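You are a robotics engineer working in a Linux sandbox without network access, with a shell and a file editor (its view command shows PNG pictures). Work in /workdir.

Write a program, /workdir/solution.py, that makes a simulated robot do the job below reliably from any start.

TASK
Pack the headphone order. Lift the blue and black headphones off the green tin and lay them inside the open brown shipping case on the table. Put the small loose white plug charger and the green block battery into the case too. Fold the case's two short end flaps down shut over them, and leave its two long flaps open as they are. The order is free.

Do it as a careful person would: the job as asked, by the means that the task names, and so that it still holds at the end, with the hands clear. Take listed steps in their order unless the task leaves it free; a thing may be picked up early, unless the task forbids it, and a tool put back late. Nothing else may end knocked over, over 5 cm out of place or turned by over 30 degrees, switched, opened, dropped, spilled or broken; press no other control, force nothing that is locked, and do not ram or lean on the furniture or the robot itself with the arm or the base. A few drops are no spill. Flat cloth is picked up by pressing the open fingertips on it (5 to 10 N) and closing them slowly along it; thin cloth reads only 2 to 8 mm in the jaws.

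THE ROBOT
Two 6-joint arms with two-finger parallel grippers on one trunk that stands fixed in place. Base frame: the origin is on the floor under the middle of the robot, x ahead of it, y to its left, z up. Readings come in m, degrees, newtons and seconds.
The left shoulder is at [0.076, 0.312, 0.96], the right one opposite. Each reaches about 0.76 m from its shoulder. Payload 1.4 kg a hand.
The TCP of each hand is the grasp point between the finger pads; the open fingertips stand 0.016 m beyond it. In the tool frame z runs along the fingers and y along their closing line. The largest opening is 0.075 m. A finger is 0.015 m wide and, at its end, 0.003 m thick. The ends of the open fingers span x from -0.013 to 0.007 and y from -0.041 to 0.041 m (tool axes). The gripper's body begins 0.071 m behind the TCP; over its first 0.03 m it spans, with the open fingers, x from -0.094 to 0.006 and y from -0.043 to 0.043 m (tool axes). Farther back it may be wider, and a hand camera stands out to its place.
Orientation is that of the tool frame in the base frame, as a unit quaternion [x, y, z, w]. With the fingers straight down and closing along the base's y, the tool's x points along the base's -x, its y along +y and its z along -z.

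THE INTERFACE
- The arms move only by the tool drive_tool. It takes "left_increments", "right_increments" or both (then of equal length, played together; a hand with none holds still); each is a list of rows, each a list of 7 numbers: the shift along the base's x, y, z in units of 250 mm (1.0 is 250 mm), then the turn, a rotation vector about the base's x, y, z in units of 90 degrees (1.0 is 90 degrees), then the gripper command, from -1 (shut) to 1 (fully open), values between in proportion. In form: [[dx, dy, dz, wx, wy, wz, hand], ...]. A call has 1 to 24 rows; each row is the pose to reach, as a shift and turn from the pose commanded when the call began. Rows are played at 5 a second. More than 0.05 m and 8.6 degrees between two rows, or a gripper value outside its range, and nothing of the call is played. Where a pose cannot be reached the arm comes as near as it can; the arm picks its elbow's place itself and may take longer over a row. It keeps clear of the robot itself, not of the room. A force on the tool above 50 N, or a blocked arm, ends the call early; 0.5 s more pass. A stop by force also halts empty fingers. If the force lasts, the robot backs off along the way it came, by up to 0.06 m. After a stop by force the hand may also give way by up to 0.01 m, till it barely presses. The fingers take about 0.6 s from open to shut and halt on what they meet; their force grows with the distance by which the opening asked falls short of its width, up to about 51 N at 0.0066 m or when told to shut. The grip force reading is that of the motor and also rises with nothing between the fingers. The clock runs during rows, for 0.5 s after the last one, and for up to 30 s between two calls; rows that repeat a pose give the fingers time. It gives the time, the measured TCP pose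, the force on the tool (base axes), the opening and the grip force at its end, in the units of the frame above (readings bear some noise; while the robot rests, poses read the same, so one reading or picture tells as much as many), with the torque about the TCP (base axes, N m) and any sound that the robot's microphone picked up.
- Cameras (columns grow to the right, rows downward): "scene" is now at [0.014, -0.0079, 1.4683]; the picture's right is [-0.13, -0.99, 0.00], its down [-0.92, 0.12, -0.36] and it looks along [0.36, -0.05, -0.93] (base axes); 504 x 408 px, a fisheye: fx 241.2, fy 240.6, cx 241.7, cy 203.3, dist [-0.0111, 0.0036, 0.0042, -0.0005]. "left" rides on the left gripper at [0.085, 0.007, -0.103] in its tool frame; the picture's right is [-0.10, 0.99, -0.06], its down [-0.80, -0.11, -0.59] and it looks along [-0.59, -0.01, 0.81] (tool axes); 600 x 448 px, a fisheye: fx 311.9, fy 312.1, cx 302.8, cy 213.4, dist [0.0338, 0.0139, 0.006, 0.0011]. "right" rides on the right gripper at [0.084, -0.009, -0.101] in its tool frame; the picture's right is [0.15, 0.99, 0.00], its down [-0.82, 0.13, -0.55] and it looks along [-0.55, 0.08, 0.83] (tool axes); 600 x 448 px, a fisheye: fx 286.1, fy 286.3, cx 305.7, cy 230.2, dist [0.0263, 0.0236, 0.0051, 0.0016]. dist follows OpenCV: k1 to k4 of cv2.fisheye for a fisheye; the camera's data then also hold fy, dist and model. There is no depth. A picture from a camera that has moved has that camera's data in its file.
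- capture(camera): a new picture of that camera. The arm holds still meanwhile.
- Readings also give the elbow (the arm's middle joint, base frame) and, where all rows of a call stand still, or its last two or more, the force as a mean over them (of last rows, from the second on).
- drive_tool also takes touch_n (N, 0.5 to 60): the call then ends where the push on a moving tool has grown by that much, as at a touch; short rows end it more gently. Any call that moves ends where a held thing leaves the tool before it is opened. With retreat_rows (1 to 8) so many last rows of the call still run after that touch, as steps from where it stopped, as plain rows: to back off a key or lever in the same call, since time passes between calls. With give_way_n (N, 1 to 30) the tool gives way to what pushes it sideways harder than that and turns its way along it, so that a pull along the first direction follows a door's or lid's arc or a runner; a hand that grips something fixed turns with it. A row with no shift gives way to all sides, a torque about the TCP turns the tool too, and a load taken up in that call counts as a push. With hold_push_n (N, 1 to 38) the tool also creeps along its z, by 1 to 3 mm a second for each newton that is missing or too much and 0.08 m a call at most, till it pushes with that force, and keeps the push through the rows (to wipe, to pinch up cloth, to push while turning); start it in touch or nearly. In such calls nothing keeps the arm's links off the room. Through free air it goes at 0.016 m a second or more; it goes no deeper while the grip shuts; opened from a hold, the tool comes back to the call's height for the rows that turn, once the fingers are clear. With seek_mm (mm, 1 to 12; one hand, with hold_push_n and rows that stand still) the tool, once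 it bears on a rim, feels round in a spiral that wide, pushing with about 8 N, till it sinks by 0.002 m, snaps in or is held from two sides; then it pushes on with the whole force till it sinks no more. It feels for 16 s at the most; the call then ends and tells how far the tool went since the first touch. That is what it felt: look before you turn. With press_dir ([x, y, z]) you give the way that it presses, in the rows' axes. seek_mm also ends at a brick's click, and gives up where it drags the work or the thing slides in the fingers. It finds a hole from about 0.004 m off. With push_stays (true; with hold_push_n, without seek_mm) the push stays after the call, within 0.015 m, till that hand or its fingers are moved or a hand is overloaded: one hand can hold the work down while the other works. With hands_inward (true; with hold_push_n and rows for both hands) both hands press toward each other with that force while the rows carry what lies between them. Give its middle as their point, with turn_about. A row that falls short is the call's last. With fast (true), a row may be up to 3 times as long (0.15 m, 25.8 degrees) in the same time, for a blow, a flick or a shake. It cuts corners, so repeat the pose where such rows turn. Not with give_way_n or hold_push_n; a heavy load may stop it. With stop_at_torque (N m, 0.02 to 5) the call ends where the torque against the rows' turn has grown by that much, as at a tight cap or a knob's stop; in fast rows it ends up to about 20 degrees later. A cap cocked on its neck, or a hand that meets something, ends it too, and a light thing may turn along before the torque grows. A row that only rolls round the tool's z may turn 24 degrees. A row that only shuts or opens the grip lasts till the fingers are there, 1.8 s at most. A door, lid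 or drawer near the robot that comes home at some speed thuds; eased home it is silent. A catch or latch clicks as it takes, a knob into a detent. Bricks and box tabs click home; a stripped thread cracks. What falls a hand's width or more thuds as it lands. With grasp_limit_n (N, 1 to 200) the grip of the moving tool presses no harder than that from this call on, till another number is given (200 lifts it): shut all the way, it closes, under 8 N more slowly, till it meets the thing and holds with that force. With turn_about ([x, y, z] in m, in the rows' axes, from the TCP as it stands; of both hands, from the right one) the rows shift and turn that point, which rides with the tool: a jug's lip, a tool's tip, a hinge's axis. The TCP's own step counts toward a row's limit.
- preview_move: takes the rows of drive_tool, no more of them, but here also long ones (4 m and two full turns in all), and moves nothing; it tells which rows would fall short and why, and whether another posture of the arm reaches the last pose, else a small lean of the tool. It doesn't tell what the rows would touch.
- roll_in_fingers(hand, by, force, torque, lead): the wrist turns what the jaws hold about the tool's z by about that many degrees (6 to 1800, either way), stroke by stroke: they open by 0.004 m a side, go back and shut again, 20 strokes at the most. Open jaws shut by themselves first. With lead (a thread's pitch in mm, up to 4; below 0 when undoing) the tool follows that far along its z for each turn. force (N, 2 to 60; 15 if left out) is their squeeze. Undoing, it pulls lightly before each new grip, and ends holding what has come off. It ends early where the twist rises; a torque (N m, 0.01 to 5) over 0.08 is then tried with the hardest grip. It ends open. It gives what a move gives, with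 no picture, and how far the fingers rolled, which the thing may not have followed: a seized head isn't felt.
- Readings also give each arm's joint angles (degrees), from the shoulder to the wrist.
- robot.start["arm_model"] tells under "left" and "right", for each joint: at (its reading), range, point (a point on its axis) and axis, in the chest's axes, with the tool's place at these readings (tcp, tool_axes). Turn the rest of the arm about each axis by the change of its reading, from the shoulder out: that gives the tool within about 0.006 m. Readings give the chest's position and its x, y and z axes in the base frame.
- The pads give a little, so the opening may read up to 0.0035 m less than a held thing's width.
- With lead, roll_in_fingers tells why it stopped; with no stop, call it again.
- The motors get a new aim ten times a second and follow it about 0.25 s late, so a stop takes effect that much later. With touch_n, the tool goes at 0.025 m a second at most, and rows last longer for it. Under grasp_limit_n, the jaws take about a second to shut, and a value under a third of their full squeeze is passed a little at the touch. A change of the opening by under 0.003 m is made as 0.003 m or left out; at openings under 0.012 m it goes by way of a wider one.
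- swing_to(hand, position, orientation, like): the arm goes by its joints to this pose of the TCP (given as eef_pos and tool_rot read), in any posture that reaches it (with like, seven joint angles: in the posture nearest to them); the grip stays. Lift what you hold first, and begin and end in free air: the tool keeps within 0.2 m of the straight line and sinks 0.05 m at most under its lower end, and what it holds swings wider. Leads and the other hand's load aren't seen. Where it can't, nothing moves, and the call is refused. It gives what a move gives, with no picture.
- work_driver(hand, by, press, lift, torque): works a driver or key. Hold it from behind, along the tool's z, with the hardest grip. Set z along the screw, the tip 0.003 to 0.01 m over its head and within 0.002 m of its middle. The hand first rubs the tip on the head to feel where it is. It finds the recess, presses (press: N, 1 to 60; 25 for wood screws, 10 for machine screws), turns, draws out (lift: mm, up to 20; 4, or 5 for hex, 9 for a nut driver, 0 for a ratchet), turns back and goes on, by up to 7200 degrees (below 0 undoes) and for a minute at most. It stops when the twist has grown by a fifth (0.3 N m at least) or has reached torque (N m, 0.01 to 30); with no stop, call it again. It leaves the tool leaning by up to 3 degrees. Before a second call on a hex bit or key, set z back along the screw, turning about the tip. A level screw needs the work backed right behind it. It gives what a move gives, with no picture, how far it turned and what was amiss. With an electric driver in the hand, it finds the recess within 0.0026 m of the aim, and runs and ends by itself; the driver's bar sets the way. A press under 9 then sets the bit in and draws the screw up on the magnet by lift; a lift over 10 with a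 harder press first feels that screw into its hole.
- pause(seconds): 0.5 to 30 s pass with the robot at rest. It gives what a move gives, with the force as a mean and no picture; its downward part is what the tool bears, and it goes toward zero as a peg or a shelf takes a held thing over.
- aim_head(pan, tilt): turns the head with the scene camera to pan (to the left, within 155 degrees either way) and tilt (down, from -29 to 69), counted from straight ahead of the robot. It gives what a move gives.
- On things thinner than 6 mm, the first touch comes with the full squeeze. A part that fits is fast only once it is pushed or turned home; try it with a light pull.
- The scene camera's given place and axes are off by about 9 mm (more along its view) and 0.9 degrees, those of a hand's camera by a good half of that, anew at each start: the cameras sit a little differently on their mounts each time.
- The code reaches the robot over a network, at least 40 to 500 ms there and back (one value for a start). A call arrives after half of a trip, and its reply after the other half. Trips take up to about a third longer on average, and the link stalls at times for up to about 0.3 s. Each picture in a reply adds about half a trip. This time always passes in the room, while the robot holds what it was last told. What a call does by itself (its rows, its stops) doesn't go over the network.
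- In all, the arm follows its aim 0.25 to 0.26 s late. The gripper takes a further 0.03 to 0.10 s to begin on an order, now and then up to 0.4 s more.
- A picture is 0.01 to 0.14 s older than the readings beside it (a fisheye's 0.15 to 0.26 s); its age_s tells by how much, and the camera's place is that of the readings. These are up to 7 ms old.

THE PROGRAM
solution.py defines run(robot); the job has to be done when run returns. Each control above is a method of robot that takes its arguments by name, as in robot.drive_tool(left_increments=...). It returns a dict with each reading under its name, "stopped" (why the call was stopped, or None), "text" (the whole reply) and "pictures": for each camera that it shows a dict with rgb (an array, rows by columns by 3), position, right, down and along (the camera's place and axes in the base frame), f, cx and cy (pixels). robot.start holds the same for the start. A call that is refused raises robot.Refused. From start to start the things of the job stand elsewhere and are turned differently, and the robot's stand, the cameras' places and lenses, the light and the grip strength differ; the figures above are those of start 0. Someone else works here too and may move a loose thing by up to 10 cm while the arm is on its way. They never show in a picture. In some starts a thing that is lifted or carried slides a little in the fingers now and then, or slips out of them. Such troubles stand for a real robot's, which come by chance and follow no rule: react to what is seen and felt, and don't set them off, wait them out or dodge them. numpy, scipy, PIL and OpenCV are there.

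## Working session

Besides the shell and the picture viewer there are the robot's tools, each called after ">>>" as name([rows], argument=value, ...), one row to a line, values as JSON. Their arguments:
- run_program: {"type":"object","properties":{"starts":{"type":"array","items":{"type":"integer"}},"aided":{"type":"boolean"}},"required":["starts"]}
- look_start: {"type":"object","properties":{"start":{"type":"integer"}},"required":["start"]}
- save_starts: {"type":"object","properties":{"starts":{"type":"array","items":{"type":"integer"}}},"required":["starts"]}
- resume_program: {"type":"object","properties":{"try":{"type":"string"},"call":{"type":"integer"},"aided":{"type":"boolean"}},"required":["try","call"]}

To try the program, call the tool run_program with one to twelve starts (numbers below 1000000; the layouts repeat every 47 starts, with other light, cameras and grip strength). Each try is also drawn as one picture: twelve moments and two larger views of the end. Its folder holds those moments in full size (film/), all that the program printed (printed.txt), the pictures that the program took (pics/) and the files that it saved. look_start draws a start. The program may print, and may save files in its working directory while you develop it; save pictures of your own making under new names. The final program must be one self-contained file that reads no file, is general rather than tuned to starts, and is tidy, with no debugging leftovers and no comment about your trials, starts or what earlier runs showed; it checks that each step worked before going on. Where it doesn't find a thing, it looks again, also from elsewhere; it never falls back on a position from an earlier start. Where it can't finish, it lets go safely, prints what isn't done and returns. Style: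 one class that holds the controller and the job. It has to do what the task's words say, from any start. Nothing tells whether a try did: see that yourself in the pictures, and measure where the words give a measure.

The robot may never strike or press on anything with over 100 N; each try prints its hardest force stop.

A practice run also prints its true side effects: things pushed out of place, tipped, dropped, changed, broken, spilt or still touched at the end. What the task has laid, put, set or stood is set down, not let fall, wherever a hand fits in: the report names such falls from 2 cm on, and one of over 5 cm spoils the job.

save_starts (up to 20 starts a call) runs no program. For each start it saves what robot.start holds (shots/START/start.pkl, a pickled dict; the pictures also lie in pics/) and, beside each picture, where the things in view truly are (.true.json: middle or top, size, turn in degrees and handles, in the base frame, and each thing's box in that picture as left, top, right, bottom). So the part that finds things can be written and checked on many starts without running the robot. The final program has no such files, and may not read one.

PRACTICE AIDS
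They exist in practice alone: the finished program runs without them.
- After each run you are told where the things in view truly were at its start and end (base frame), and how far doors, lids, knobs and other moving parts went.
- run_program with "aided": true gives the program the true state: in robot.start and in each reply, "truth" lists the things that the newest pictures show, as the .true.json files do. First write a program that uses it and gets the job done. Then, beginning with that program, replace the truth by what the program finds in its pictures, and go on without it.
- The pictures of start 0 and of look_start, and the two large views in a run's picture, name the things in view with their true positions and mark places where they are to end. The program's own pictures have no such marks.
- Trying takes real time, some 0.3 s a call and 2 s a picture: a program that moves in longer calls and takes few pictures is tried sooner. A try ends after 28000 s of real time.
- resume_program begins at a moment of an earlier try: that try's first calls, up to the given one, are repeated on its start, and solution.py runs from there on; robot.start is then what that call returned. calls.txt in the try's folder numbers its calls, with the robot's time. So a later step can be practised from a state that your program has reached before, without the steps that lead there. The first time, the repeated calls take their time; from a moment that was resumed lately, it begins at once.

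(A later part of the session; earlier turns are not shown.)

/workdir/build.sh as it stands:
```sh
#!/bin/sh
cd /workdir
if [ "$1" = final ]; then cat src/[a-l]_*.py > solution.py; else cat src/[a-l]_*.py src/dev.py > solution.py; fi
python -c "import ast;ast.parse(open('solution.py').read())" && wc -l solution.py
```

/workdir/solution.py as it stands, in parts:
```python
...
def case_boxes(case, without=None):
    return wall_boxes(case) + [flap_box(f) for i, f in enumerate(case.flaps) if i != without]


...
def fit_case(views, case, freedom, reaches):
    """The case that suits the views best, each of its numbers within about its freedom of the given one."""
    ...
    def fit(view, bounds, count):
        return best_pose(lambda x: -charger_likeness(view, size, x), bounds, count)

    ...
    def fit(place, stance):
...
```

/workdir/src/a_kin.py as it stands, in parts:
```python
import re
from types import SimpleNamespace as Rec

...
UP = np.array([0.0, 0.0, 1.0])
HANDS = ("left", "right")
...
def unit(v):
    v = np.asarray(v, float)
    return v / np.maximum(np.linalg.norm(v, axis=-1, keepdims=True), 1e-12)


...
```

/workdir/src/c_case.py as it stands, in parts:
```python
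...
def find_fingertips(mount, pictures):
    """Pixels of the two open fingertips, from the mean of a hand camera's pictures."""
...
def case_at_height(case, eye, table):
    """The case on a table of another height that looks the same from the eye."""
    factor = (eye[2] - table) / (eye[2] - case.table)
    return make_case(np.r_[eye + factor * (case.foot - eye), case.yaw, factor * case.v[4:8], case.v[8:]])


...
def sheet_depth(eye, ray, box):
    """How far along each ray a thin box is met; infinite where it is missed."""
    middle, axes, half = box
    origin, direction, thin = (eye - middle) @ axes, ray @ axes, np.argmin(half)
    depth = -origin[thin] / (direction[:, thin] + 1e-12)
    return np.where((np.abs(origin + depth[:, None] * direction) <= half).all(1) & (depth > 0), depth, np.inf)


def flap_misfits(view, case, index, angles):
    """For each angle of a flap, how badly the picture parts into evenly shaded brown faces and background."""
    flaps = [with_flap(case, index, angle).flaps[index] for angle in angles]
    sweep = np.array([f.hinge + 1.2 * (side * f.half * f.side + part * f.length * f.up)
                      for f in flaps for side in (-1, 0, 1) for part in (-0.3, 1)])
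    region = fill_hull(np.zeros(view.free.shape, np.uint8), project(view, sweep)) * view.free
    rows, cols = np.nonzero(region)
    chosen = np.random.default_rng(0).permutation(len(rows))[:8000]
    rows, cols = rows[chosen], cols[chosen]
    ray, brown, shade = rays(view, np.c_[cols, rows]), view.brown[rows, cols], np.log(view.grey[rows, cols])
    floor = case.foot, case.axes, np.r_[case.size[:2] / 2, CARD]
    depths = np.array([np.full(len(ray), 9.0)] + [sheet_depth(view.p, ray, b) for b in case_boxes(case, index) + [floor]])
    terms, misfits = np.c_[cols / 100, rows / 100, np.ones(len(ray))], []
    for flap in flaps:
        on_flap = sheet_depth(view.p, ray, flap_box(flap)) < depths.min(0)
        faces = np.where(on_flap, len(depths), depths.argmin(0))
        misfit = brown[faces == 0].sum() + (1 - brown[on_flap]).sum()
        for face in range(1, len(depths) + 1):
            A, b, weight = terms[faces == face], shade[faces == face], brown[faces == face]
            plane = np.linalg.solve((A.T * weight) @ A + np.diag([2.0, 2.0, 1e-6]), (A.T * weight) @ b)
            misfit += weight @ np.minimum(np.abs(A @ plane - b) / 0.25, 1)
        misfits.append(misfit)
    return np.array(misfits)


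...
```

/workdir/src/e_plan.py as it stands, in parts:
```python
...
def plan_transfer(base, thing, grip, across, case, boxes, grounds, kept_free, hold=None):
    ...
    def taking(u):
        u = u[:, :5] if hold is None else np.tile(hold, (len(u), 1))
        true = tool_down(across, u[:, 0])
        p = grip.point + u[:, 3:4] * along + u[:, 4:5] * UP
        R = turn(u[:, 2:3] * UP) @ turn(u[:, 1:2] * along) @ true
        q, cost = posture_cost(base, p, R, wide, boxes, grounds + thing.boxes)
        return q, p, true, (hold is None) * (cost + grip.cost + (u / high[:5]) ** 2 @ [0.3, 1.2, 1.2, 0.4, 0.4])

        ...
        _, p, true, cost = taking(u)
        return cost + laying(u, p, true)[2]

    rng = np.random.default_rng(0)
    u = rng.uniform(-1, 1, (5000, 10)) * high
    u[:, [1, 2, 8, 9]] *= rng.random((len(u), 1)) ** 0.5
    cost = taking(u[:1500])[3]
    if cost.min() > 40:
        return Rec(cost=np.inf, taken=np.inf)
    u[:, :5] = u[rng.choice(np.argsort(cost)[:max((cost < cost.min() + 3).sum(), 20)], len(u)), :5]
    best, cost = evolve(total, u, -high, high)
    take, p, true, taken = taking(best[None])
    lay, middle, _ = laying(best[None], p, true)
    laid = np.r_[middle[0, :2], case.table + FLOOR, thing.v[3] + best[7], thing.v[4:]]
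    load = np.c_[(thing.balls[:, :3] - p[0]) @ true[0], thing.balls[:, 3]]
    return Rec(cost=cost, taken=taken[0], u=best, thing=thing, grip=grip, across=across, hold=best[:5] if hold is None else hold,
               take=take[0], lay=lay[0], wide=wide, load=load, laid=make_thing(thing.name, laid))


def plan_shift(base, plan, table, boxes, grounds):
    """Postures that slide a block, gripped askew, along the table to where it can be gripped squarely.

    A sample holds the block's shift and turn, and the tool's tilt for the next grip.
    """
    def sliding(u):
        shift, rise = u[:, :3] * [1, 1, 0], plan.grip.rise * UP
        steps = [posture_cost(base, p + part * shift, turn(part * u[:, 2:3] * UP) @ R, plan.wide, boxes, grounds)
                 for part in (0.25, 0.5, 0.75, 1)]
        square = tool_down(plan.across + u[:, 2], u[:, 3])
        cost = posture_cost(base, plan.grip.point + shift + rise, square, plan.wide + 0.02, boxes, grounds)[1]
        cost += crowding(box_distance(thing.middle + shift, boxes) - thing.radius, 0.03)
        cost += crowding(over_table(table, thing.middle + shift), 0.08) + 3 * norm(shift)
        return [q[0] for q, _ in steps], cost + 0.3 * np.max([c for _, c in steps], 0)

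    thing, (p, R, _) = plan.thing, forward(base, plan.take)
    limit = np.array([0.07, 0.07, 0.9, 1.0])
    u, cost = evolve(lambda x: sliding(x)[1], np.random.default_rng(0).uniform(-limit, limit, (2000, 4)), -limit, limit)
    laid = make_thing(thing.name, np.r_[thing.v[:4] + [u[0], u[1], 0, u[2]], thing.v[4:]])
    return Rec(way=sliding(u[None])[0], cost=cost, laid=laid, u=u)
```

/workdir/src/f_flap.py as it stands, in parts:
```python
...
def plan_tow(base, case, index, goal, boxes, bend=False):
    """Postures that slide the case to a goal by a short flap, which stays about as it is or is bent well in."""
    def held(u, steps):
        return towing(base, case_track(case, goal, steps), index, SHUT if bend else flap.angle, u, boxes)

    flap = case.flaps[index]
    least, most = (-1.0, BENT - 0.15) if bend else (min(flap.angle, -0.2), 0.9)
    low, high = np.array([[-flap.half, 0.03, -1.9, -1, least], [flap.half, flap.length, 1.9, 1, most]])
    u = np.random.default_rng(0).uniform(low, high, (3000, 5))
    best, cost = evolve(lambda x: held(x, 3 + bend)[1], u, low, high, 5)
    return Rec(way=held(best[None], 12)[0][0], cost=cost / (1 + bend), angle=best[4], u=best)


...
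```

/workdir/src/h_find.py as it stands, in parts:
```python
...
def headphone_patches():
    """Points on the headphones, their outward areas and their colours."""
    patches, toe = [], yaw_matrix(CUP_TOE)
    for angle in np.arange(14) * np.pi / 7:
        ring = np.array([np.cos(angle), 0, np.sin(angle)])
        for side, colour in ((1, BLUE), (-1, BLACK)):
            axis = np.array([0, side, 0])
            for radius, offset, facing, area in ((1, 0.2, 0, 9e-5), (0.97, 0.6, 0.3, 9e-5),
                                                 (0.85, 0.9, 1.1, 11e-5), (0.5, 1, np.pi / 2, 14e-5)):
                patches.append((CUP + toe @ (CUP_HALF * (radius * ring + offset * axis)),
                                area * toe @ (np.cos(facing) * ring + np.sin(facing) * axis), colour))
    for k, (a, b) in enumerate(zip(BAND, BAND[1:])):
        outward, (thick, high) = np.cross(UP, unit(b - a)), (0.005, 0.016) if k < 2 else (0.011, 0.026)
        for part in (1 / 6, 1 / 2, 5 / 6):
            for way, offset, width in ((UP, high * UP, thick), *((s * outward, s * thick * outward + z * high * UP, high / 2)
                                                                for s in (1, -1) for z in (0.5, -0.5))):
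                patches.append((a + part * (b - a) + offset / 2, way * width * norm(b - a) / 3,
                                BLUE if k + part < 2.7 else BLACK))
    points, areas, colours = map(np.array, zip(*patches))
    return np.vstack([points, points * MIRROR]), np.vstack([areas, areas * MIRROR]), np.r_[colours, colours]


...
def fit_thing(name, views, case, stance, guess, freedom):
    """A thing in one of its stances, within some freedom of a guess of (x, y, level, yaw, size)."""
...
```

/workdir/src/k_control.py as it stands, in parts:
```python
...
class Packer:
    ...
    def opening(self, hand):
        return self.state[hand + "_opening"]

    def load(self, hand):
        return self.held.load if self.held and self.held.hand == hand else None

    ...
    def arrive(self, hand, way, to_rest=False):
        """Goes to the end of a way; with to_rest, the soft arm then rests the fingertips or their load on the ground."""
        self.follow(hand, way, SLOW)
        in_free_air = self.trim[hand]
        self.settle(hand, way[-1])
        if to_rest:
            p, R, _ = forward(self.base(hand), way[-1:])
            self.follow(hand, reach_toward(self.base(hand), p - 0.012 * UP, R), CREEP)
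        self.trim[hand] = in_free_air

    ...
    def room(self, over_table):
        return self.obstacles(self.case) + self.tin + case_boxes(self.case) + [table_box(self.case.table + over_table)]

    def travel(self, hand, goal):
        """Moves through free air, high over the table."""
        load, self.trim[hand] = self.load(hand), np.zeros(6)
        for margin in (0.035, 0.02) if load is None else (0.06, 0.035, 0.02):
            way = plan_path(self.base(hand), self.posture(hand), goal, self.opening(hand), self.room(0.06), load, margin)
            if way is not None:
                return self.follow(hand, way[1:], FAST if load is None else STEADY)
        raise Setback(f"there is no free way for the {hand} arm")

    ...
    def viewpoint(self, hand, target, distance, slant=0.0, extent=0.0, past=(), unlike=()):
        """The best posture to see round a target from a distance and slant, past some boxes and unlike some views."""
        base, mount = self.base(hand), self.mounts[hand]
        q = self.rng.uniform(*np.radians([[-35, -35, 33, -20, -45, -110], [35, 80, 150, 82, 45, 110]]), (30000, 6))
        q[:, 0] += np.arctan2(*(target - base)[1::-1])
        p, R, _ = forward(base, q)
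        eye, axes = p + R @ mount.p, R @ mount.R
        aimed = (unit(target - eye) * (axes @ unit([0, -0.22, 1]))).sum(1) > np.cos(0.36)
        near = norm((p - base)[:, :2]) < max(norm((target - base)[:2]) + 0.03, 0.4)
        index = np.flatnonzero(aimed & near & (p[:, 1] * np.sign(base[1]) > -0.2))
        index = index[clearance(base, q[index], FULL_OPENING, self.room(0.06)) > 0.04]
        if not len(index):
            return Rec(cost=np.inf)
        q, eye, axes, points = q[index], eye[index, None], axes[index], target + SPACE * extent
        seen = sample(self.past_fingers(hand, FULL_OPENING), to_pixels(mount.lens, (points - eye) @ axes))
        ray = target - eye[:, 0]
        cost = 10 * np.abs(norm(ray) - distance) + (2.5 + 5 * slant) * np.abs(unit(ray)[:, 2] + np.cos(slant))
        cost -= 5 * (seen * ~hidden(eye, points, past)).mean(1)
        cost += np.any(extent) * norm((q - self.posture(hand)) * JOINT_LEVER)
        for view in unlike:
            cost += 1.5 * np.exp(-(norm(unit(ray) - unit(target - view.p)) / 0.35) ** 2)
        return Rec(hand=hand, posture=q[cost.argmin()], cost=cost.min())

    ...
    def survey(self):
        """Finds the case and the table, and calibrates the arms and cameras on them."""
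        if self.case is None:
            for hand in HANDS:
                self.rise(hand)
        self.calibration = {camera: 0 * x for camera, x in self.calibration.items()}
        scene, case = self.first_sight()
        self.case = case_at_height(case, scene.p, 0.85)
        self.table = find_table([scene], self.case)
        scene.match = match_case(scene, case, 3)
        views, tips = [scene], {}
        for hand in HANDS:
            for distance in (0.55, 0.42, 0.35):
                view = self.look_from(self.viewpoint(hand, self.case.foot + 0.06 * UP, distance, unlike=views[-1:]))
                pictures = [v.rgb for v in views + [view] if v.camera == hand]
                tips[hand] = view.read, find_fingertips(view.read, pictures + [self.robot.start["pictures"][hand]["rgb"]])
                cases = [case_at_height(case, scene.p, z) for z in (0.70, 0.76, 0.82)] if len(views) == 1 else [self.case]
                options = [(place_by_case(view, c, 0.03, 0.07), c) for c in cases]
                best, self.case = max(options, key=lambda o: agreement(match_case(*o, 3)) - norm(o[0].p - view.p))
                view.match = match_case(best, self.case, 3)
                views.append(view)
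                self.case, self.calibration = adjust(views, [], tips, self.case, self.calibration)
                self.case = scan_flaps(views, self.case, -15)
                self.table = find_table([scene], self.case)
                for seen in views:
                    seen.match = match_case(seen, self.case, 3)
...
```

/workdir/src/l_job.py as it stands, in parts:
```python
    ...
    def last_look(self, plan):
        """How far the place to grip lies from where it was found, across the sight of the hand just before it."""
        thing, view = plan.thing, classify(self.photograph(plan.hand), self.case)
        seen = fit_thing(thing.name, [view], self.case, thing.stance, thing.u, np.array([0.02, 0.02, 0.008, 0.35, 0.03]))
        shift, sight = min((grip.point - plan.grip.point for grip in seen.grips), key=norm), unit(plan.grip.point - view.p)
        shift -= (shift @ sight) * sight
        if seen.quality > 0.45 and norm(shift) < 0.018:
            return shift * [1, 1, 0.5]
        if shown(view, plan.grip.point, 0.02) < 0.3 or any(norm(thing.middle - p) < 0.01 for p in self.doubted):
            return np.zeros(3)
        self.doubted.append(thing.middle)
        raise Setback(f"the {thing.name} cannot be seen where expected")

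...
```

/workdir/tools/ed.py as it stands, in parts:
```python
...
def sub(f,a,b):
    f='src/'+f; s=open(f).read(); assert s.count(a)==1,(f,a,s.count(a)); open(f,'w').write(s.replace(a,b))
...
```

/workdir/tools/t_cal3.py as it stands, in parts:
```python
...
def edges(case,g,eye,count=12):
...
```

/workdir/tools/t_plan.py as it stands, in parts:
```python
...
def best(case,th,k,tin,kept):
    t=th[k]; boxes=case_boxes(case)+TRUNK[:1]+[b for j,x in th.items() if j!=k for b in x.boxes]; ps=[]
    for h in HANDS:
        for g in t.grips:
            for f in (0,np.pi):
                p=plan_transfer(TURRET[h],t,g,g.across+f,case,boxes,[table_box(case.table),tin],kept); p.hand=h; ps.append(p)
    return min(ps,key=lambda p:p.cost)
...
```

```bash
cd /workdir && cat tools/ed.py && cp -r src /workdir/src_bak_026 && python - <<'E'
exec(open('/workdir/tools/ed.py').read())
sub('c_case.py','''    depths = np.array([np.full(len(ray), 9.0)] + [sheet_depth(view.p, ray, b) for b in case_boxes(case, index) + [floor]])
''','''    sheets = case_boxes(case, index) + [floor]
    depths = np.array([np.full(len(ray), 9.0)] + [sheet_depth(view.p, ray, sheet) for sheet in sheets])
''')
sub('e_plan.py','''        return Rec(cost=np.inf, taken=np.inf)''','''        return Rec(cost=np.inf)''')
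sub('e_plan.py','''    take, p, true, taken = taking(best[None])''','''    take, p, true, _ = taking(best[None])''')
sub('e_plan.py','''    return Rec(cost=cost, taken=taken[0], u=best, thing=thing, grip=grip, across=across, hold=best[:5] if hold is None else hold,''','''    return Rec(cost=cost, thing=thing, grip=grip, across=across, hold=best[:5] if hold is None else hold,''')
sub('e_plan.py','''cost=cost, laid=laid, u=u)''','''cost=cost, laid=laid)''')
sub('f_flap.py',''', angle=best[4], u=best)''',''', angle=best[4])''')
sub('h_find.py','''        for part in (1 / 6, 1 / 2, 5 / 6):
            for way, offset, width in ((UP, high * UP, thick), *((s * outward, s * thick * outward + z * high * UP, high / 2)
                                                                for s in (1, -1) for z in (0.5, -0.5))):
''','''        flanks = [(s * outward, s * thick * outward + z * high * UP, high / 2) for s in (1, -1) for z in (0.5, -0.5)]
        for part in (1 / 6, 1 / 2, 5 / 6):
            for way, offset, width in [(UP, high * UP, thick)] + flanks:
''')
sub('k_control.py','''        """Goes to the end of a way; with to_rest, the soft arm then rests the fingertips or their load on the ground."""''','''        """Goes to the end of a way; with to_rest, the soft arm then rests the fingertips or their load there."""''')
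sub('k_control.py','''        load, self.trim[hand] = self.load(hand), np.zeros(6)
''','''        load, boxes, self.trim[hand] = self.load(hand), self.room(0.06), np.zeros(6)
''')
sub('k_control.py','''self.opening(hand), self.room(0.06), load, margin)''','''self.opening(hand), boxes, load, margin)''')
sub('k_control.py','''        for hand in HANDS:
            for distance in (0.55, 0.42, 0.35):
''','''        for hand in HANDS:
            pictures = [self.robot.start["pictures"][hand]["rgb"]]
            for distance in (0.55, 0.42, 0.35):
''')
sub('k_control.py','''                pictures = [v.rgb for v in views + [view] if v.camera == hand]
                tips[hand] = view.read, find_fingertips(view.read, pictures + [self.robot.start["pictures"][hand]["rgb"]])
                cases = [case_at_height(case, scene.p, z) for z in (0.70, 0.76, 0.82)] if len(views) == 1 else [self.case]
''','''                pictures.append(view.rgb)
                tips[hand] = view.read, find_fingertips(view.read, pictures)
                cases = [self.case] if views[1:] else [case_at_height(case, scene.p, z) for z in (0.70, 0.76, 0.82)]
''')
sub('l_job.py','''        seen = fit_thing(thing.name, [view], self.case, thing.stance, thing.u, np.array([0.02, 0.02, 0.008, 0.35, 0.03]))
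        shift, sight = min((grip.point - plan.grip.point for grip in seen.grips), key=norm), unit(plan.grip.point - view.p)
''','''        freedom, sight = np.array([0.02, 0.02, 0.008, 0.35, 0.03]), unit(plan.grip.point - view.p)
        seen = fit_thing(thing.name, [view], self.case, thing.stance, thing.u, freedom)
        shift = min((grip.point - plan.grip.point for grip in seen.grips), key=norm)
''')
sub('a_kin.py','''import re
from types''','''"""Packs the headphones, the charger and the battery into the shipping case and folds its end flaps shut.

The head and hand cameras find the case, the table and the things, and are calibrated on the case's edges.
Grips, places and paths are planned with a model of the arms. Where the case is out of reach or in the way,
it is slid by an end flap and slid back afterwards. Each step is checked by the grip's width or by a picture.
"""
import re
from types''')
E
./build.sh final && awk 'length>120' solution.py; grep -n -i -E "start [0-9]|trial|debug|truth|pickle|open\(" solution.py; grep -n "#" solution.py | cut -c1-160; grep -n "print(" solution.py
```

```text
import os; os.chdir('/workdir')
def sub(f,a,b):
    f='src/'+f; s=open(f).read(); assert s.count(a)==1,(f,a,s.count(a)); open(f,'w').write(s.replace(a,b))
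def between(f,a,b,new):
    f='src/'+f; s=open(f).read(); i=s.index(a); k=s.index(b,i) if b else len(s); open(f,'w').write(s[:i]+new+s[k:])
2015 solution.py
        fits = [fit_case([scene], self.case, freedom, reaches) for reaches in ((8, 5, 3, 3), (30, 20, 14, 8, 8, 5, 3, 3))]
19:# ---------------------------------------------------------------- arm kinematics
20:# Joints: turret, shoulder, elbow, wrist pitch, wrist yaw, roll (radians).
111:# ---------------------------------------------------------------- shapes and clearances
112:# The arm is a set of balls (x, y, z, radius); obstacles are boxes (middle, axes, half sizes).
221:# ---------------------------------------------------------------- paths in joint space
268:# ---------------------------------------------------------------- cameras
305:# ---------------------------------------------------------------- pictures
417:# ---------------------------------------------------------------- finding the case
541:# ---------------------------------------------------------------- calibration
542:# A hand's numbers: six joint offsets, a shift of its base, a shift and a turn of its camera's mount.
699:# ---------------------------------------------------------------- the things to be packed
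700:# Headphones of size 1 lying on a level: x points to the band, z is the height over the level.
764:# ---------------------------------------------------------------- planning grips and places
907:# ---------------------------------------------------------------- planning the folding of a flap
1033:# ---------------------------------------------------------------- ways out of tight places
1058:# ---------------------------------------------------------------- finding the table
1097:# ---------------------------------------------------------------- finding the things
1098:# Length, width and height of a block of size 1 on each of its faces, the usual one first.
1392:# ---------------------------------------------------------------- the robot and the job
1418:    # ------------------------------------------------------------ moving
1555:    # ------------------------------------------------------------ seeing
1720:    # ------------------------------------------------------------ sliding the case
1772:    # ------------------------------------------------------------ packing
1903:    # ------------------------------------------------------------ folding
1954:    # ------------------------------------------------------------ the job
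580:def table_print(view, case):
591:def match_print(a, b, print_a, print_b):
1646:        prints = [table_print(view, self.case) for view in views]
1647:        links = [(a, b, *match_print(a, b, prints[i], prints[k]))
1983:                print(f"Setback: {setback}.")
2011:        print("Not done: " + ", ".join(undone) + "." if undone else "The order is packed and the end flaps are shut.")
```

```bash
cd /workdir && python - <<'E'
exec(open('/workdir/tools/ed.py').read())
sub('k_control.py','''        fits = [fit_case([scene], self.case, freedom, reaches) for reaches in ((8, 5, 3, 3), (30, 20, 14, 8, 8, 5, 3, 3))]
        return max(fits, key=lambda fit: fit[1])
''','''        searches = (8, 5, 3, 3), (30, 20, 14, 8, 8, 5, 3, 3)
        return max((fit_case([scene], self.case, freedom, reaches) for reaches in searches), key=lambda fit: fit[1])
''')
E
./build.sh final && awk 'length>120' solution.py
```

```text
2015 solution.py
```

>>> run_program(starts=[200,201,202,203,204,205], aided=false)

```text
start 200: the program ran to its end; ended at 567 s after 259 calls; force stops 0; side effects: none; picture: runs/027_start200/film.png
truly, at the start (base frame, m): headphones middle [0.627, 0.419, 0.899], turned -104.0 degrees; case top [0.583, 0.149, 0.809], turned 2.0 degrees; plug charger middle [0.584, -0.277, 0.816], turned 31.0 degrees; empty shipping case middle [0.583, 0.149, 0.858], turned 2.0 degrees; block battery middle [0.58, -0.229, 0.828], turned -161.0 degrees; empty shipping case right flap middle [0.767, 0.157, 0.963], turned to 35.3 degrees (shut -90.0, open 60.0); empty shipping case left flap middle [0.409, 0.142, 0.97], turned to 22.7 degrees (shut -90.0, open 60.0); empty shipping case back flap middle [0.576, 0.312, 0.961], turned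 to 45.0 degrees (shut -90.0, open 60.0); biscuit tin lid middle [0.627, 0.42, 0.854], turned -104.0 degrees; empty shipping case front flap middle [0.589, -0.014, 0.961], turned to 45.1 degrees (shut -90.0, open 60.0)
truly, at the end (base frame, m): headphones middle [0.635, 0.138, 0.848], turned -90.0 degrees; case top [0.583, 0.144, 0.809], turned 1.0 degrees; plug charger middle [0.527, 0.132, 0.822], turned 164.0 degrees; empty shipping case middle [0.583, 0.144, 0.858], turned 1.0 degrees; block battery middle [0.582, 0.118, 0.834], turned -95.0 degrees; empty shipping case right flap middle [0.673, 0.145, 0.914], turned to -90.0 degrees (shut -90.0, open 60.0); empty shipping case left flap middle [0.494, 0.142, 0.914], turned to -90.0 degrees (shut -90.0, open 60.0)
truly, parts that move: empty shipping case right flap turns from -90 (shut) to 60 (open) degrees: 35.3 at the start, -90 to 37.1 on the way, -90 at the end; empty shipping case left flap turns from -90 (shut) to 60 (open) degrees: 22.7 at the start, -90 to 22.7 on the way, -90 at the end; empty shipping case back flap turns from -90 (shut) to 60 (open) degrees: 45 at the start, 45 to 45.9 on the way, 45.9 at the end; empty shipping case front flap turns from -90 (shut) to 60 (open) degrees: 45.1 at the start, 45.1 to 46.5 on the way, 46.5 at the end; music player minus button slides from 0 (shut) to 1 (open) mm: -0 at the start, -0 to -0 on the way, -0 at the end; music player plus button slides from 0 (shut) to 1 (open) mm: -0 at the start, -0 to -0 on the way, -0 at the end; music player play button slides from 0 (shut) to 1 (open) mm: -0 at the start, -0 to -0 on the way, -0 at the end; sound meter power button slides from 0 (shut) to 1 (open) mm: -0 at the start, -0 to -0 on the way, -0 at the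 end
Setback: the charger cannot be seen where expected.
The order is packed and the end flaps are shut.

start 201: the program ran to its end; ended at 570 s after 262 calls; force stops 0; side effects: none; picture: runs/027_start201/film.png
truly, at the start (base frame, m): headphones middle [0.729, 0.263, 0.793], turned -83.0 degrees; case top [0.57, 0.015, 0.717], turned -9.0 degrees; empty shipping case middle [0.57, 0.015, 0.762], turned -9.0 degrees; block battery middle [0.472, -0.268, 0.735], turned 98.0 degrees; empty shipping case right flap middle [0.719, -0.008, 0.865], turned to 16.3 degrees (shut -90.0, open 60.0); empty shipping case left flap middle [0.419, 0.039, 0.864], turned to 19.0 degrees (shut -90.0, open 60.0); empty shipping case front flap middle [0.548, -0.13, 0.855], turned to 45.1 degrees (shut -90.0, open 60.0)
truly, at the end (base frame, m): headphones middle [0.612, 0.014, 0.75], turned -108.0 degrees; case top [0.575, 0.019, 0.717], turned -8.0 degrees; plug charger middle [0.517, 0.076, 0.729], turned 133.0 degrees; empty shipping case middle [0.575, 0.019, 0.762], turned -8.0 degrees; block battery middle [0.631, -0.006, 0.74], turned 94.0 degrees; empty shipping case right flap middle [0.655, 0.007, 0.812], turned to -90.0 degrees (shut -90.0, open 60.0); empty shipping case left flap middle [0.495, 0.03, 0.812], turned to -90.0 degrees (shut -90.0, open 60.0)
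truly, parts that move: empty shipping case right flap turns from -90 (shut) to 60 (open) degrees: 16.3 at the start, -90 to 16.3 on the way, -90 at the end; empty shipping case left flap turns from -90 (shut) to 60 (open) degrees: 19 at the start, -90 to 21.2 on the way, -90 at the end; empty shipping case front flap turns from -90 (shut) to 60 (open) degrees: 45.1 at the start, 45.1 to 45.8 on the way, 45.8 at the end; empty shipping case back flap turns from -90 (shut) to 60 (open) degrees: 45.1 at the start, 45.1 to 45.8 on the way, 45.8 at the end; music player minus button slides from 0 (shut) to 1 (open) mm: -0 at the start, -0 to -0 on the way, -0 at the end; music player plus button slides from 0 (shut) to 1 (open) mm: -0 at the start, -0 to -0 on the way, -0 at the end; music player play button slides from 0 (shut) to 1 (open) mm: -0 at the start, -0 to -0 on the way, -0 at the end
Setback: the charger cannot be seen where expected.
The order is packed and the end flaps are shut.

start 202: the program ran to its end; ended at 430 s after 178 calls; force stops 0; side effects: none; picture: runs/027_start202/film.png
truly, at the start (base frame, m): headphones middle [0.576, 0.408, 0.925], turned -100.0 degrees; case top [0.503, 0.051, 0.831], turned 79.0 degrees; plug charger middle [0.454, -0.284, 0.838], turned 95.0 degrees; empty shipping case middle [0.503, 0.051, 0.887], turned 79.0 degrees; block battery middle [0.445, -0.216, 0.85], turned 49.0 degrees; empty shipping case right flap middle [0.544, 0.269, 0.991], turned to 52.0 degrees (shut -90.0, open 60.0); empty shipping case left flap middle [0.465, -0.151, 1.007], turned to 32.0 degrees (shut -90.0, open 60.0); biscuit tin lid middle [0.575, 0.408, 0.878], turned -100.0 degrees; biscuit tin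 middle [0.575, 0.408, 0.853], turned -100.0 degrees; empty shipping case back flap middle [0.323, 0.085, 1.002], turned to 45.2 degrees (shut -90.0, open 60.0); empty shipping case front flap middle [0.683, 0.017, 1.002], turned to 45.2 degrees (shut -90.0, open 60.0)
truly, at the end (base frame, m): headphones middle [0.513, 0.0, 0.872], turned -138.0 degrees; case top [0.504, 0.044, 0.831], turned 79.0 degrees; plug charger middle [0.508, -0.011, 0.845], turned -50.0 degrees; empty shipping case middle [0.504, 0.044, 0.887], turned 79.0 degrees; block battery middle [0.454, 0.073, 0.857], turned 100.0 degrees; empty shipping case right flap middle [0.524, 0.143, 0.949], turned to -90.0 degrees (shut -90.0, open 60.0); empty shipping case left flap middle [0.485, -0.056, 0.949], turned to -90.0 degrees (shut -90.0, open 60.0)
truly, parts that move: empty shipping case right flap turns from -90 (shut) to 60 (open) degrees: 52 at the start, -90 to 52.1 on the way, -90 at the end; empty shipping case left flap turns from -90 (shut) to 60 (open) degrees: 32 at the start, -90 to 32.3 on the way, -90 at the end; empty shipping case back flap turns from -90 (shut) to 60 (open) degrees: 45.2 at the start, 45.2 to 45.9 on the way, 45.9 at the end; empty shipping case front flap turns from -90 (shut) to 60 (open) degrees: 45.2 at the start, 45.2 to 45.9 on the way, 45.9 at the end; music player minus button slides from 0 (shut) to 2 (open) mm: -0 at the start, -0 to -0 on the way, -0 at the end; music player plus button slides from 0 (shut) to 2 (open) mm: -0 at the start, -0 to -0 on the way, -0 at the end; music player play button slides from 0 (shut) to 2 (open) mm: -0 at the start, -0 to -0 on the way, -0 at the end
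The order is packed and the end flaps are shut.

start 203: the program ran to its end; ended at 461 s after 223 calls; force stops 0; side effects: none; picture: runs/027_start203/film.png
truly, at the start (base frame, m): headphones middle [0.54, 0.259, 0.795], turned -90.0 degrees; case top [0.495, -0.115, 0.721], turned 0.0 degrees; empty shipping case middle [0.495, -0.115, 0.765], turned 0.0 degrees; block battery middle [0.357, -0.278, 0.738], turned 144.0 degrees; empty shipping case right flap middle [0.65, -0.114, 0.863], turned to 24.0 degrees (shut -90.0, open 60.0); empty shipping case left flap middle [0.323, -0.116, 0.851], turned to 46.4 degrees (shut -90.0, open 60.0); empty shipping case front flap middle [0.496, -0.26, 0.856], turned to 45.1 degrees (shut -90.0, open 60.0); biscuit tin lid middle [0.54, 0.259, 0.758], turned -90.0 degrees; empty shipping case back flap middle [0.494, 0.029, 0.856], turned to 45.1 degrees (shut -90.0, open 60.0); biscuit tin middle [0.54, 0.259, 0.738], turned -90.0 degrees
truly, at the end (base frame, m): headphones middle [0.504, -0.101, 0.753], turned -21.0 degrees; case top [0.496, -0.116, 0.721], turned 0.0 degrees; plug charger middle [0.509, -0.102, 0.731], turned -148.0 degrees; empty shipping case middle [0.496, -0.116, 0.765], turned 0.0 degrees; block battery middle [0.486, -0.154, 0.743], turned -59.0 degrees; empty shipping case right flap middle [0.575, -0.116, 0.814], turned to -90.0 degrees (shut -90.0, open 60.0); empty shipping case left flap middle [0.416, -0.116, 0.814], turned to -90.0 degrees (shut -90.0, open 60.0)
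truly, parts that move: empty shipping case right flap turns from -90 (shut) to 60 (open) degrees: 24 at the start, -90 to 24.1 on the way, -90 at the end; empty shipping case left flap turns from -90 (shut) to 60 (open) degrees: 46.4 at the start, -90 to 46.7 on the way, -90 at the end; empty shipping case front flap turns from -90 (shut) to 60 (open) degrees: 45.1 at the start, 45.1 to 45.6 on the way, 45.6 at the end; empty shipping case back flap turns from -90 (shut) to 60 (open) degrees: 45.1 at the start, 45.1 to 45.6 on the way, 45.6 at the end; spray bottle trigger turns from 0 (shut) to 20 (open) degrees: -0 at the start, -0 to -0 on the way, -0 at the end; music player minus button slides from 0 (shut) to 1 (open) mm: -0 at the start, -0 to -0 on the way, -0 at the end; music player plus button slides from 0 (shut) to 1 (open) mm: -0 at the start, -0 to -0 on the way, -0 at the end; music player play button slides from 0 (shut) to 1 (open) mm: -0 at the start, -0 to -0 on the way, -0 at the end
Setback: the charger cannot be seen where expected.
The order is packed and the end flaps are shut.

start 204: the program ran to its end; ended at 428 s after 220 calls; force stops 0; side effects: none; picture: runs/027_start204/film.png
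truly, at the start (base frame, m): headphones middle [0.671, 0.309, 0.896], turned -94.0 degrees; case top [0.539, -0.122, 0.809], turned -102.0 degrees; plug charger middle [0.496, -0.368, 0.816], turned -98.0 degrees; empty shipping case middle [0.539, -0.122, 0.86], turned -102.0 degrees; block battery middle [0.426, -0.369, 0.829], turned 79.0 degrees; empty shipping case right flap middle [0.498, -0.304, 0.972], turned to 30.0 degrees (shut -90.0, open 60.0); empty shipping case left flap middle [0.581, 0.068, 0.966], turned to 39.7 degrees (shut -90.0, open 60.0); biscuit tin lid middle [0.671, 0.309, 0.852], turned -94.0 degrees; biscuit tin middle [0.671, 0.309, 0.83], turned -94.0 degrees; empty shipping case front flap middle [0.375, -0.086, 0.966], turned to 45.1 degrees (shut -90.0, open 60.0); empty shipping case back flap middle [0.703, -0.158, 0.966], turned to 45.1 degrees (shut -90.0, open 60.0)
truly, at the end (base frame, m): headphones middle [0.546, -0.181, 0.847], turned -139.0 degrees; case top [0.539, -0.122, 0.809], turned -102.0 degrees; plug charger middle [0.499, -0.116, 0.822], turned -70.0 degrees; empty shipping case middle [0.539, -0.122, 0.86], turned -102.0 degrees; block battery middle [0.532, -0.173, 0.835], turned -153.0 degrees; empty shipping case right flap middle [0.519, -0.213, 0.918], turned to -90.0 degrees (shut -90.0, open 60.0); empty shipping case left flap middle [0.559, -0.031, 0.918], turned to -90.0 degrees (shut -90.0, open 60.0)
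truly, parts that move: empty shipping case right flap turns from -90 (shut) to 60 (open) degrees: 30 at the start, -90 to 30.1 on the way, -90 at the end; empty shipping case left flap turns from -90 (shut) to 60 (open) degrees: 39.7 at the start, -90 to 39.9 on the way, -90 at the end; empty shipping case front flap turns from -90 (shut) to 60 (open) degrees: 45.1 at the start, 45.1 to 45.7 on the way, 45.7 at the end; empty shipping case back flap turns from -90 (shut) to 60 (open) degrees: 45.1 at the start, 45.1 to 45.7 on the way, 45.7 at the end; music player minus button slides from 0 (shut) to 1 (open) mm: -0 at the start, -0 to -0 on the way, -0 at the end; music player plus button slides from 0 (shut) to 1 (open) mm: -0 at the start, -0 to -0 on the way, -0 at the end; music player play button slides from 0 (shut) to 1 (open) mm: -0 at the start, -0 to -0 on the way, -0 at the end; sound meter power button slides from 0 (shut) to 1 (open) mm: -0 at the start, -0 to -0 on the way, -0 at the end
Setback: the charger cannot be seen where expected.
The order is packed and the end flaps are shut.

start 205: the program ran to its end; ended at 1293 s after 533 calls; force stops 0; side effects: block battery on the floor; picture: runs/027_start205/film.png
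truly, at the start (base frame, m): headphones middle [0.709, 0.228, 0.795], turned -94.0 degrees; case top [0.566, -0.033, 0.716], turned 163.0 degrees; plug charger middle [0.463, -0.285, 0.721], turned 11.0 degrees; empty shipping case middle [0.566, -0.033, 0.763], turned 163.0 degrees; empty shipping case right flap middle [0.389, 0.02, 0.854], turned to 47.9 degrees (shut -90.0, open 60.0); empty shipping case left flap middle [0.716, -0.078, 0.871], turned to 15.0 degrees (shut -90.0, open 60.0); empty shipping case back flap middle [0.522, -0.181, 0.86], turned to 45.0 degrees (shut -90.0, open 60.0)
truly, at the end (base frame, m): headphones middle [0.61, 0.003, 0.75], turned -37.0 degrees; case top [0.575, -0.004, 0.716], turned 169.0 degrees; plug charger middle [0.623, 0.0, 0.727], turned 18.0 degrees; empty shipping case middle [0.575, -0.004, 0.763], turned 169.0 degrees; block battery middle [0.196, -0.865, 0.006], turned 89.0 degrees; empty shipping case right flap middle [0.392, 0.033, 0.852], turned to 50.2 degrees (shut -90.0, open 60.0); empty shipping case left flap middle [0.729, -0.035, 0.87], turned to 15.4 degrees (shut -90.0, open 60.0)
truly, parts that move: empty shipping case right flap turns from -90 (shut) to 60 (open) degrees: 47.9 at the start, 47.9 to 51.9 on the way, 50.2 at the end; empty shipping case left flap turns from -90 (shut) to 60 (open) degrees: 15 at the start, 15 to 15.4 on the way, 15.4 at the end; empty shipping case back flap turns from -90 (shut) to 60 (open) degrees: 45 at the start, 44.3 to 45.7 on the way, 44.3 at the end; empty shipping case front flap turns from -90 (shut) to 60 (open) degrees: 45 at the start, 45 to 49.4 on the way, 49.4 at the end; music player play button slides from 0 (shut) to 1 (open) mm: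 -0 at the start, -0 to -0 on the way, -0 at the end; music player minus button slides from 0 (shut) to 1 (open) mm: -0 at the start, -0 to -0 on the way, -0 at the end; spray bottle trigger turns from 0 (shut) to 20 (open) degrees: -0 at the start, -0 to -0 on the way, -0 at the end; black speaker card slot slides from 0 (shut) to 0 (open) mm: 0 at the start, 0 to 0 on the way, 0 at the end
Setback: stopped in row 8 (right hand): the held thing left the tool; the commanded pose is now the measured one.
Setback: the battery cannot be found.
Setback: the battery cannot be seen where expected.
Setback: the battery cannot be found.
Setback: the battery cannot be found.
Setback: the battery cannot be found.
Setback: the case is not back in its place.
Not done: packing the battery, folding the flaps.
```

View /workdir/runs/027_start205/film.png

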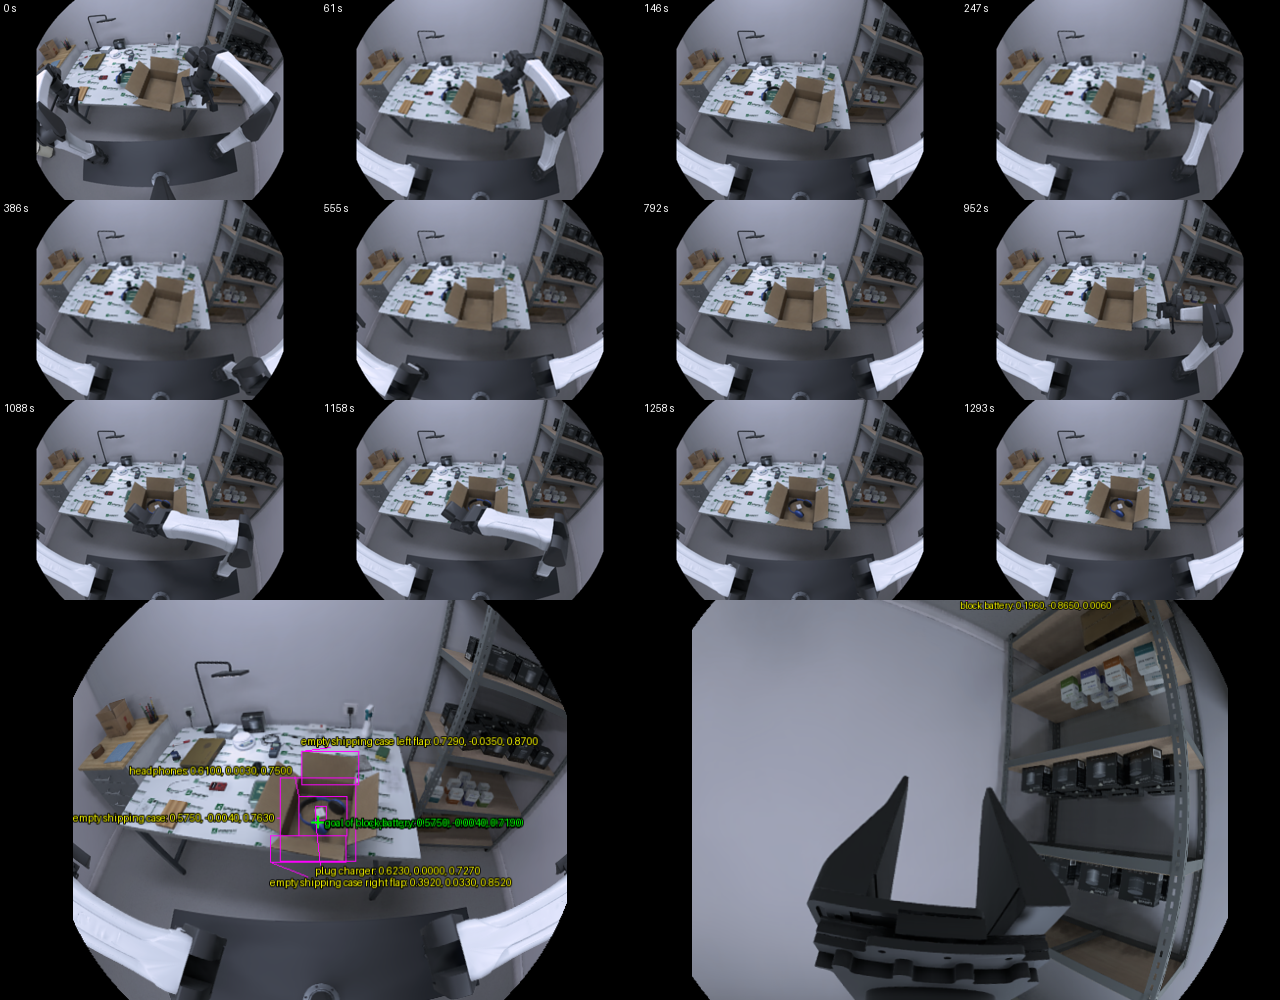

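```bash
cd /workdir/runs/027_start205 && ls . film | head -40; ls pics | head -60 | tr '\n' ' '; sed -n 1,130p calls.txt | cut -c1-200
```

```text
.:
calls.txt
film
film.png
pics
printed.txt
solution.py

film:
00_0s.png
01_61s.png
02_146s.png
03_247s.png
04_386s.png
05_555s.png
06_792s.png
07_952s.png
08_1088s.png
09_1158s.png
10_1258s.png
11_1293s.png
000_left.json 000_left.png 000_right.json 000_right.png 000_scene.json 000_scene.png 006_scene.json 006_scene.png 011_left.json 011_left.png 016_left.json 016_left.png 021_left.json 021_left.png 028_right.json 028_right.png 032_right.json 032_right.png 037_right.json 037_right.png 041_right.json 041_right.png 047_left.json 047_left.png 051_left.json 051_left.png 058_scene.json 058_scene.png 062_right.json 062_right.png 075_scene.json 075_scene.png 080_right.json 080_right.png 083_right.json 083_right.png 086_right.json 086_right.png 091_right.json 091_right.png 096_right.json 096_right.png 099_right.json 099_right.png 103_right.json 103_right.png 106_right.json 106_right.png 110_right.json 110_right.png 115_left.json 115_left.png 121_right.json 121_right.png 124_right.json 124_right.png 128_right.json 128_right.png 134_left.json 134_left.png 1 4.4 s drive_tool
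2 9.9 s drive_tool
3 11.2 s aim_head
4 12.4 s pause
5 12.7 s capture
6 19.6 s drive_tool
7 20.6 s drive_tool
8 21.9 s pause
9 22.1 s capture
10 28.5 s drive_tool
11 30.2 s drive_tool
12 31.4 s pause
13 31.7 s capture
14 38.2 s drive_tool
15 40.0 s drive_tool
16 41.2 s pause
17 41.4 s capture
18 48.1 s drive_tool
19 49.4 s drive_tool
20 54.8 s drive_tool
21 56.0 s pause
22 56.2 s capture
23 59.4 s drive_tool
24 60.6 s pause
25 60.8 s capture
26 67.9 s drive_tool
27 69.4 s drive_tool
28 70.6 s pause
29 70.8 s capture
30 81.4 s drive_tool
31 82.7 s pause
32 82.9 s capture
33 91.5 s drive_tool
34 95.7 s drive_tool
35 96.9 s pause
36 97.1 s capture
37 103.6 s drive_tool
38 104.8 s pause
39 105.1 s capture
40 112.0 s drive_tool
41 114.0 s drive_tool
42 118.2 s drive_tool
43 119.3 s pause
44 119.6 s capture
45 121.7 s drive_tool
46 122.6 s drive_tool
47 123.8 s pause
48 124.0 s capture
49 126.7 s drive_tool
50 128.0 s drive_tool
51 130.8 s drive_tool
52 134.5 s drive_tool
53 137.8 s drive_tool
54 139.5 s pause
55 140.8 s drive_tool
56 144.9 s drive_tool
57 146.2 s pause
58 146.3 s capture
59 149.0 s drive_tool
60 152.9 s drive_tool
61 154.1 s pause
62 154.3 s capture
63 156.8 s drive_tool
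64 158.0 s pause
65 158.2 s capture
66 160.4 s drive_tool
67 161.7 s pause
68 161.9 s capture
69 168.3 s drive_tool
70 169.2 s drive_tool
71 170.4 s pause
72 170.6 s capture
73 177.1 s drive_tool
74 178.6 s drive_tool
75 179.8 s pause
76 180.0 s capture
77 186.5 s drive_tool
78 187.7 s pause
79 187.9 s capture
80 191.7 s drive_tool
81 192.9 s pause
82 193.1 s capture
83 198.8 s drive_tool
84 199.9 s pause
85 200.2 s capture
86 205.2 s drive_tool
87 206.4 s pause
88 206.6 s capture
89 211.8 s drive_tool
90 217.5 s drive_tool
91 218.7 s pause
92 218.9 s capture
93 225.9 s drive_tool
94 231.4 s drive_tool
95 232.4 s drive_tool
96 233.6 s pause
97 233.8 s capture
98 240.6 s drive_tool
99 241.8 s pause
100 242.0 s capture
101 246.9 s drive_tool
102 248.1 s pause
103 248.3 s capture
104 253.6 s drive_tool
105 259.1 s drive_tool
106 260.0 s drive_tool
107 261.2 s pause
108 261.4 s capture
109 263.3 s pause
110 268.8 s drive_tool
111 269.7 s drive_tool
112 270.9 s pause
113 271.1 s capture
114 276.8 s drive_tool
115 278.0 s pause
116 278.2 s capture
117 284.2 s drive_tool
118 285.3 s drive_tool
119 286.6 s pause
120 286.8 s capture
121 293.2 s drive_tool
122 295.3 s drive_tool
123 296.5 s pause
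124 296.7 s capture
125 299.5 s drive_tool
126 300.7 s pause
127 300.9 s capture
128 307.2 s drive_tool
129 309.0 s drive_tool
130 310.2 s pause
```

```bash
cd /workdir && cp solution.py /workdir/final_v1.py && cat > solution.py <<'E'
import numpy as np
def show(r):
    print(r['t'], r['right_eef_pos'], r['right_tool_rot'], r['right_opening'], r['right_grasp_force'], r['stopped'])
    t=r.get('truth')
    if t:
        for x in (t['things'] if isinstance(t,dict) else t):
            if 'battery' in x['name'] or 'charger' in x['name']: print('  ',x['name'],x['centre'],x.get('size'),x.get('yaw'))
def run(robot):
    show(robot.start)
    show(robot.capture(camera='right'))
    show(robot.capture(camera='scene'))
E
```

```text
(no output)
```

>>> resume_program(try="027_start205", call=52, aided=true)

```text
start 205: the program crashed; ended at 135 s after 1 calls; force stops 0; side effects: block battery is still touched; picture: runs/028_start205/film.png
truly, at the start (base frame, m): headphones middle [0.709, 0.228, 0.795], turned -94.0 degrees; case top [0.566, -0.033, 0.716], turned 163.0 degrees; plug charger middle [0.463, -0.285, 0.721], turned 11.0 degrees; empty shipping case middle [0.566, -0.033, 0.763], turned 163.0 degrees; empty shipping case right flap middle [0.389, 0.02, 0.854], turned to 47.9 degrees (shut -90.0, open 60.0); empty shipping case left flap middle [0.716, -0.078, 0.871], turned to 15.0 degrees (shut -90.0, open 60.0); empty shipping case back flap middle [0.522, -0.181, 0.86], turned to 45.0 degrees (shut -90.0, open 60.0)
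truly, at the end (base frame, m): headphones middle [0.709, 0.228, 0.795], turned -94.0 degrees; case top [0.566, -0.033, 0.716], turned 163.0 degrees; plug charger middle [0.463, -0.285, 0.721], turned 11.0 degrees; empty shipping case middle [0.566, -0.033, 0.763], turned 163.0 degrees; block battery middle [0.523, -0.307, 0.833], turned -58.0 degrees; empty shipping case right flap middle [0.389, 0.02, 0.854], turned to 47.9 degrees (shut -90.0, open 60.0); empty shipping case left flap middle [0.716, -0.078, 0.871], turned to 15.0 degrees (shut -90.0, open 60.0); empty shipping case back flap middle [0.522, -0.181, 0.86], turned to 45.0 degrees (shut -90.0, open 60.0); empty shipping case front flap middle [0.61, 0.115, 0.86], turned to 45.0 degrees (shut -90.0, open 60.0); granite tile middle [0.932, -0.196, 0.718], turned -79.0 degrees
truly, parts that move: empty shipping case right flap turns from -90 (shut) to 60 (open) degrees: 47.9 at the start, 47.9 to 47.9 on the way, 47.9 at the end; empty shipping case left flap turns from -90 (shut) to 60 (open) degrees: 15 at the start, 15 to 15 on the way, 15 at the end; empty shipping case back flap turns from -90 (shut) to 60 (open) degrees: 45 at the start, 45 to 45 on the way, 45 at the end; empty shipping case front flap turns from -90 (shut) to 60 (open) degrees: 45 at the start, 45 to 45 on the way, 45 at the end
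134.5 [0.5244, -0.3038, 0.8242] [-0.207, 0.912, 0.193, 0.295] 0.0243 31.8 None
   plug charger [0.463, -0.285, 0.721] [0.063, 0.036, 0.022] 11.0
Traceback (most recent call last):
  File "solution.py", line 10, in run
    show(robot.capture(camera='right'))
    ~~~~^^^^^^^^^^^^^^^^^^^^^^^^^^^^^^^
  File "solution.py", line 3, in show
    print(r['t'], r['right_eef_pos'], r['right_tool_rot'], r['right_opening'], r['right_grasp_force'], r['stopped'])
          ~^^^^^
KeyError: 't'
```

>>> resume_program(try="027_start205", call=53, aided=true)

```text
start 205: the program crashed; ended at 138 s after 1 calls; force stops 0; side effects: block battery on the floor; picture: runs/029_start205/film.png
truly, at the start (base frame, m): headphones middle [0.709, 0.228, 0.795], turned -94.0 degrees; case top [0.566, -0.033, 0.716], turned 163.0 degrees; plug charger middle [0.463, -0.285, 0.721], turned 11.0 degrees; empty shipping case middle [0.566, -0.033, 0.763], turned 163.0 degrees; empty shipping case right flap middle [0.389, 0.02, 0.854], turned to 47.9 degrees (shut -90.0, open 60.0); empty shipping case left flap middle [0.716, -0.078, 0.871], turned to 15.0 degrees (shut -90.0, open 60.0); empty shipping case back flap middle [0.522, -0.181, 0.86], turned to 45.0 degrees (shut -90.0, open 60.0)
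truly, at the end (base frame, m): headphones middle [0.709, 0.228, 0.795], turned -94.0 degrees; case top [0.566, -0.033, 0.716], turned 163.0 degrees; plug charger middle [0.463, -0.285, 0.721], turned 11.0 degrees; empty shipping case middle [0.566, -0.033, 0.763], turned 163.0 degrees; empty shipping case right flap middle [0.389, 0.02, 0.854], turned to 47.9 degrees (shut -90.0, open 60.0); empty shipping case left flap middle [0.716, -0.078, 0.871], turned to 15.0 degrees (shut -90.0, open 60.0); empty shipping case back flap middle [0.522, -0.181, 0.86], turned to 45.0 degrees (shut -90.0, open 60.0); granite tile middle [0.932, -0.196, 0.718], turned -79.0 degrees
truly, parts that move: empty shipping case right flap turns from -90 (shut) to 60 (open) degrees: 47.9 at the start, 47.9 to 47.9 on the way, 47.9 at the end; empty shipping case left flap turns from -90 (shut) to 60 (open) degrees: 15 at the start, 15 to 15 on the way, 15 at the end; empty shipping case back flap turns from -90 (shut) to 60 (open) degrees: 45 at the start, 45 to 45 on the way, 45 at the end; empty shipping case front flap turns from -90 (shut) to 60 (open) degrees: 45 at the start, 45 to 45 on the way, 45 at the end
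137.8 [0.6095, -0.3424, 0.9473] [-0.159, 0.901, 0.018, 0.404] 0.0 44.5 stopped in row 8 (right hand): the held thing left the tool; the commanded pose is now the measured one
   plug charger [0.463, -0.285, 0.721] [0.063, 0.036, 0.022] 11.0
   block battery [0.198, -0.865, 0.014] [0.025, 0.016, 0.045] 89.0
Traceback (most recent call last):
  File "solution.py", line 10, in run
    show(robot.capture(camera='right'))
    ~~~~^^^^^^^^^^^^^^^^^^^^^^^^^^^^^^^
  File "solution.py", line 3, in show
    print(r['t'], r['right_eef_pos'], r['right_tool_rot'], r['right_opening'], r['right_grasp_force'], r['stopped'])
          ~^^^^^
KeyError: 't'
```

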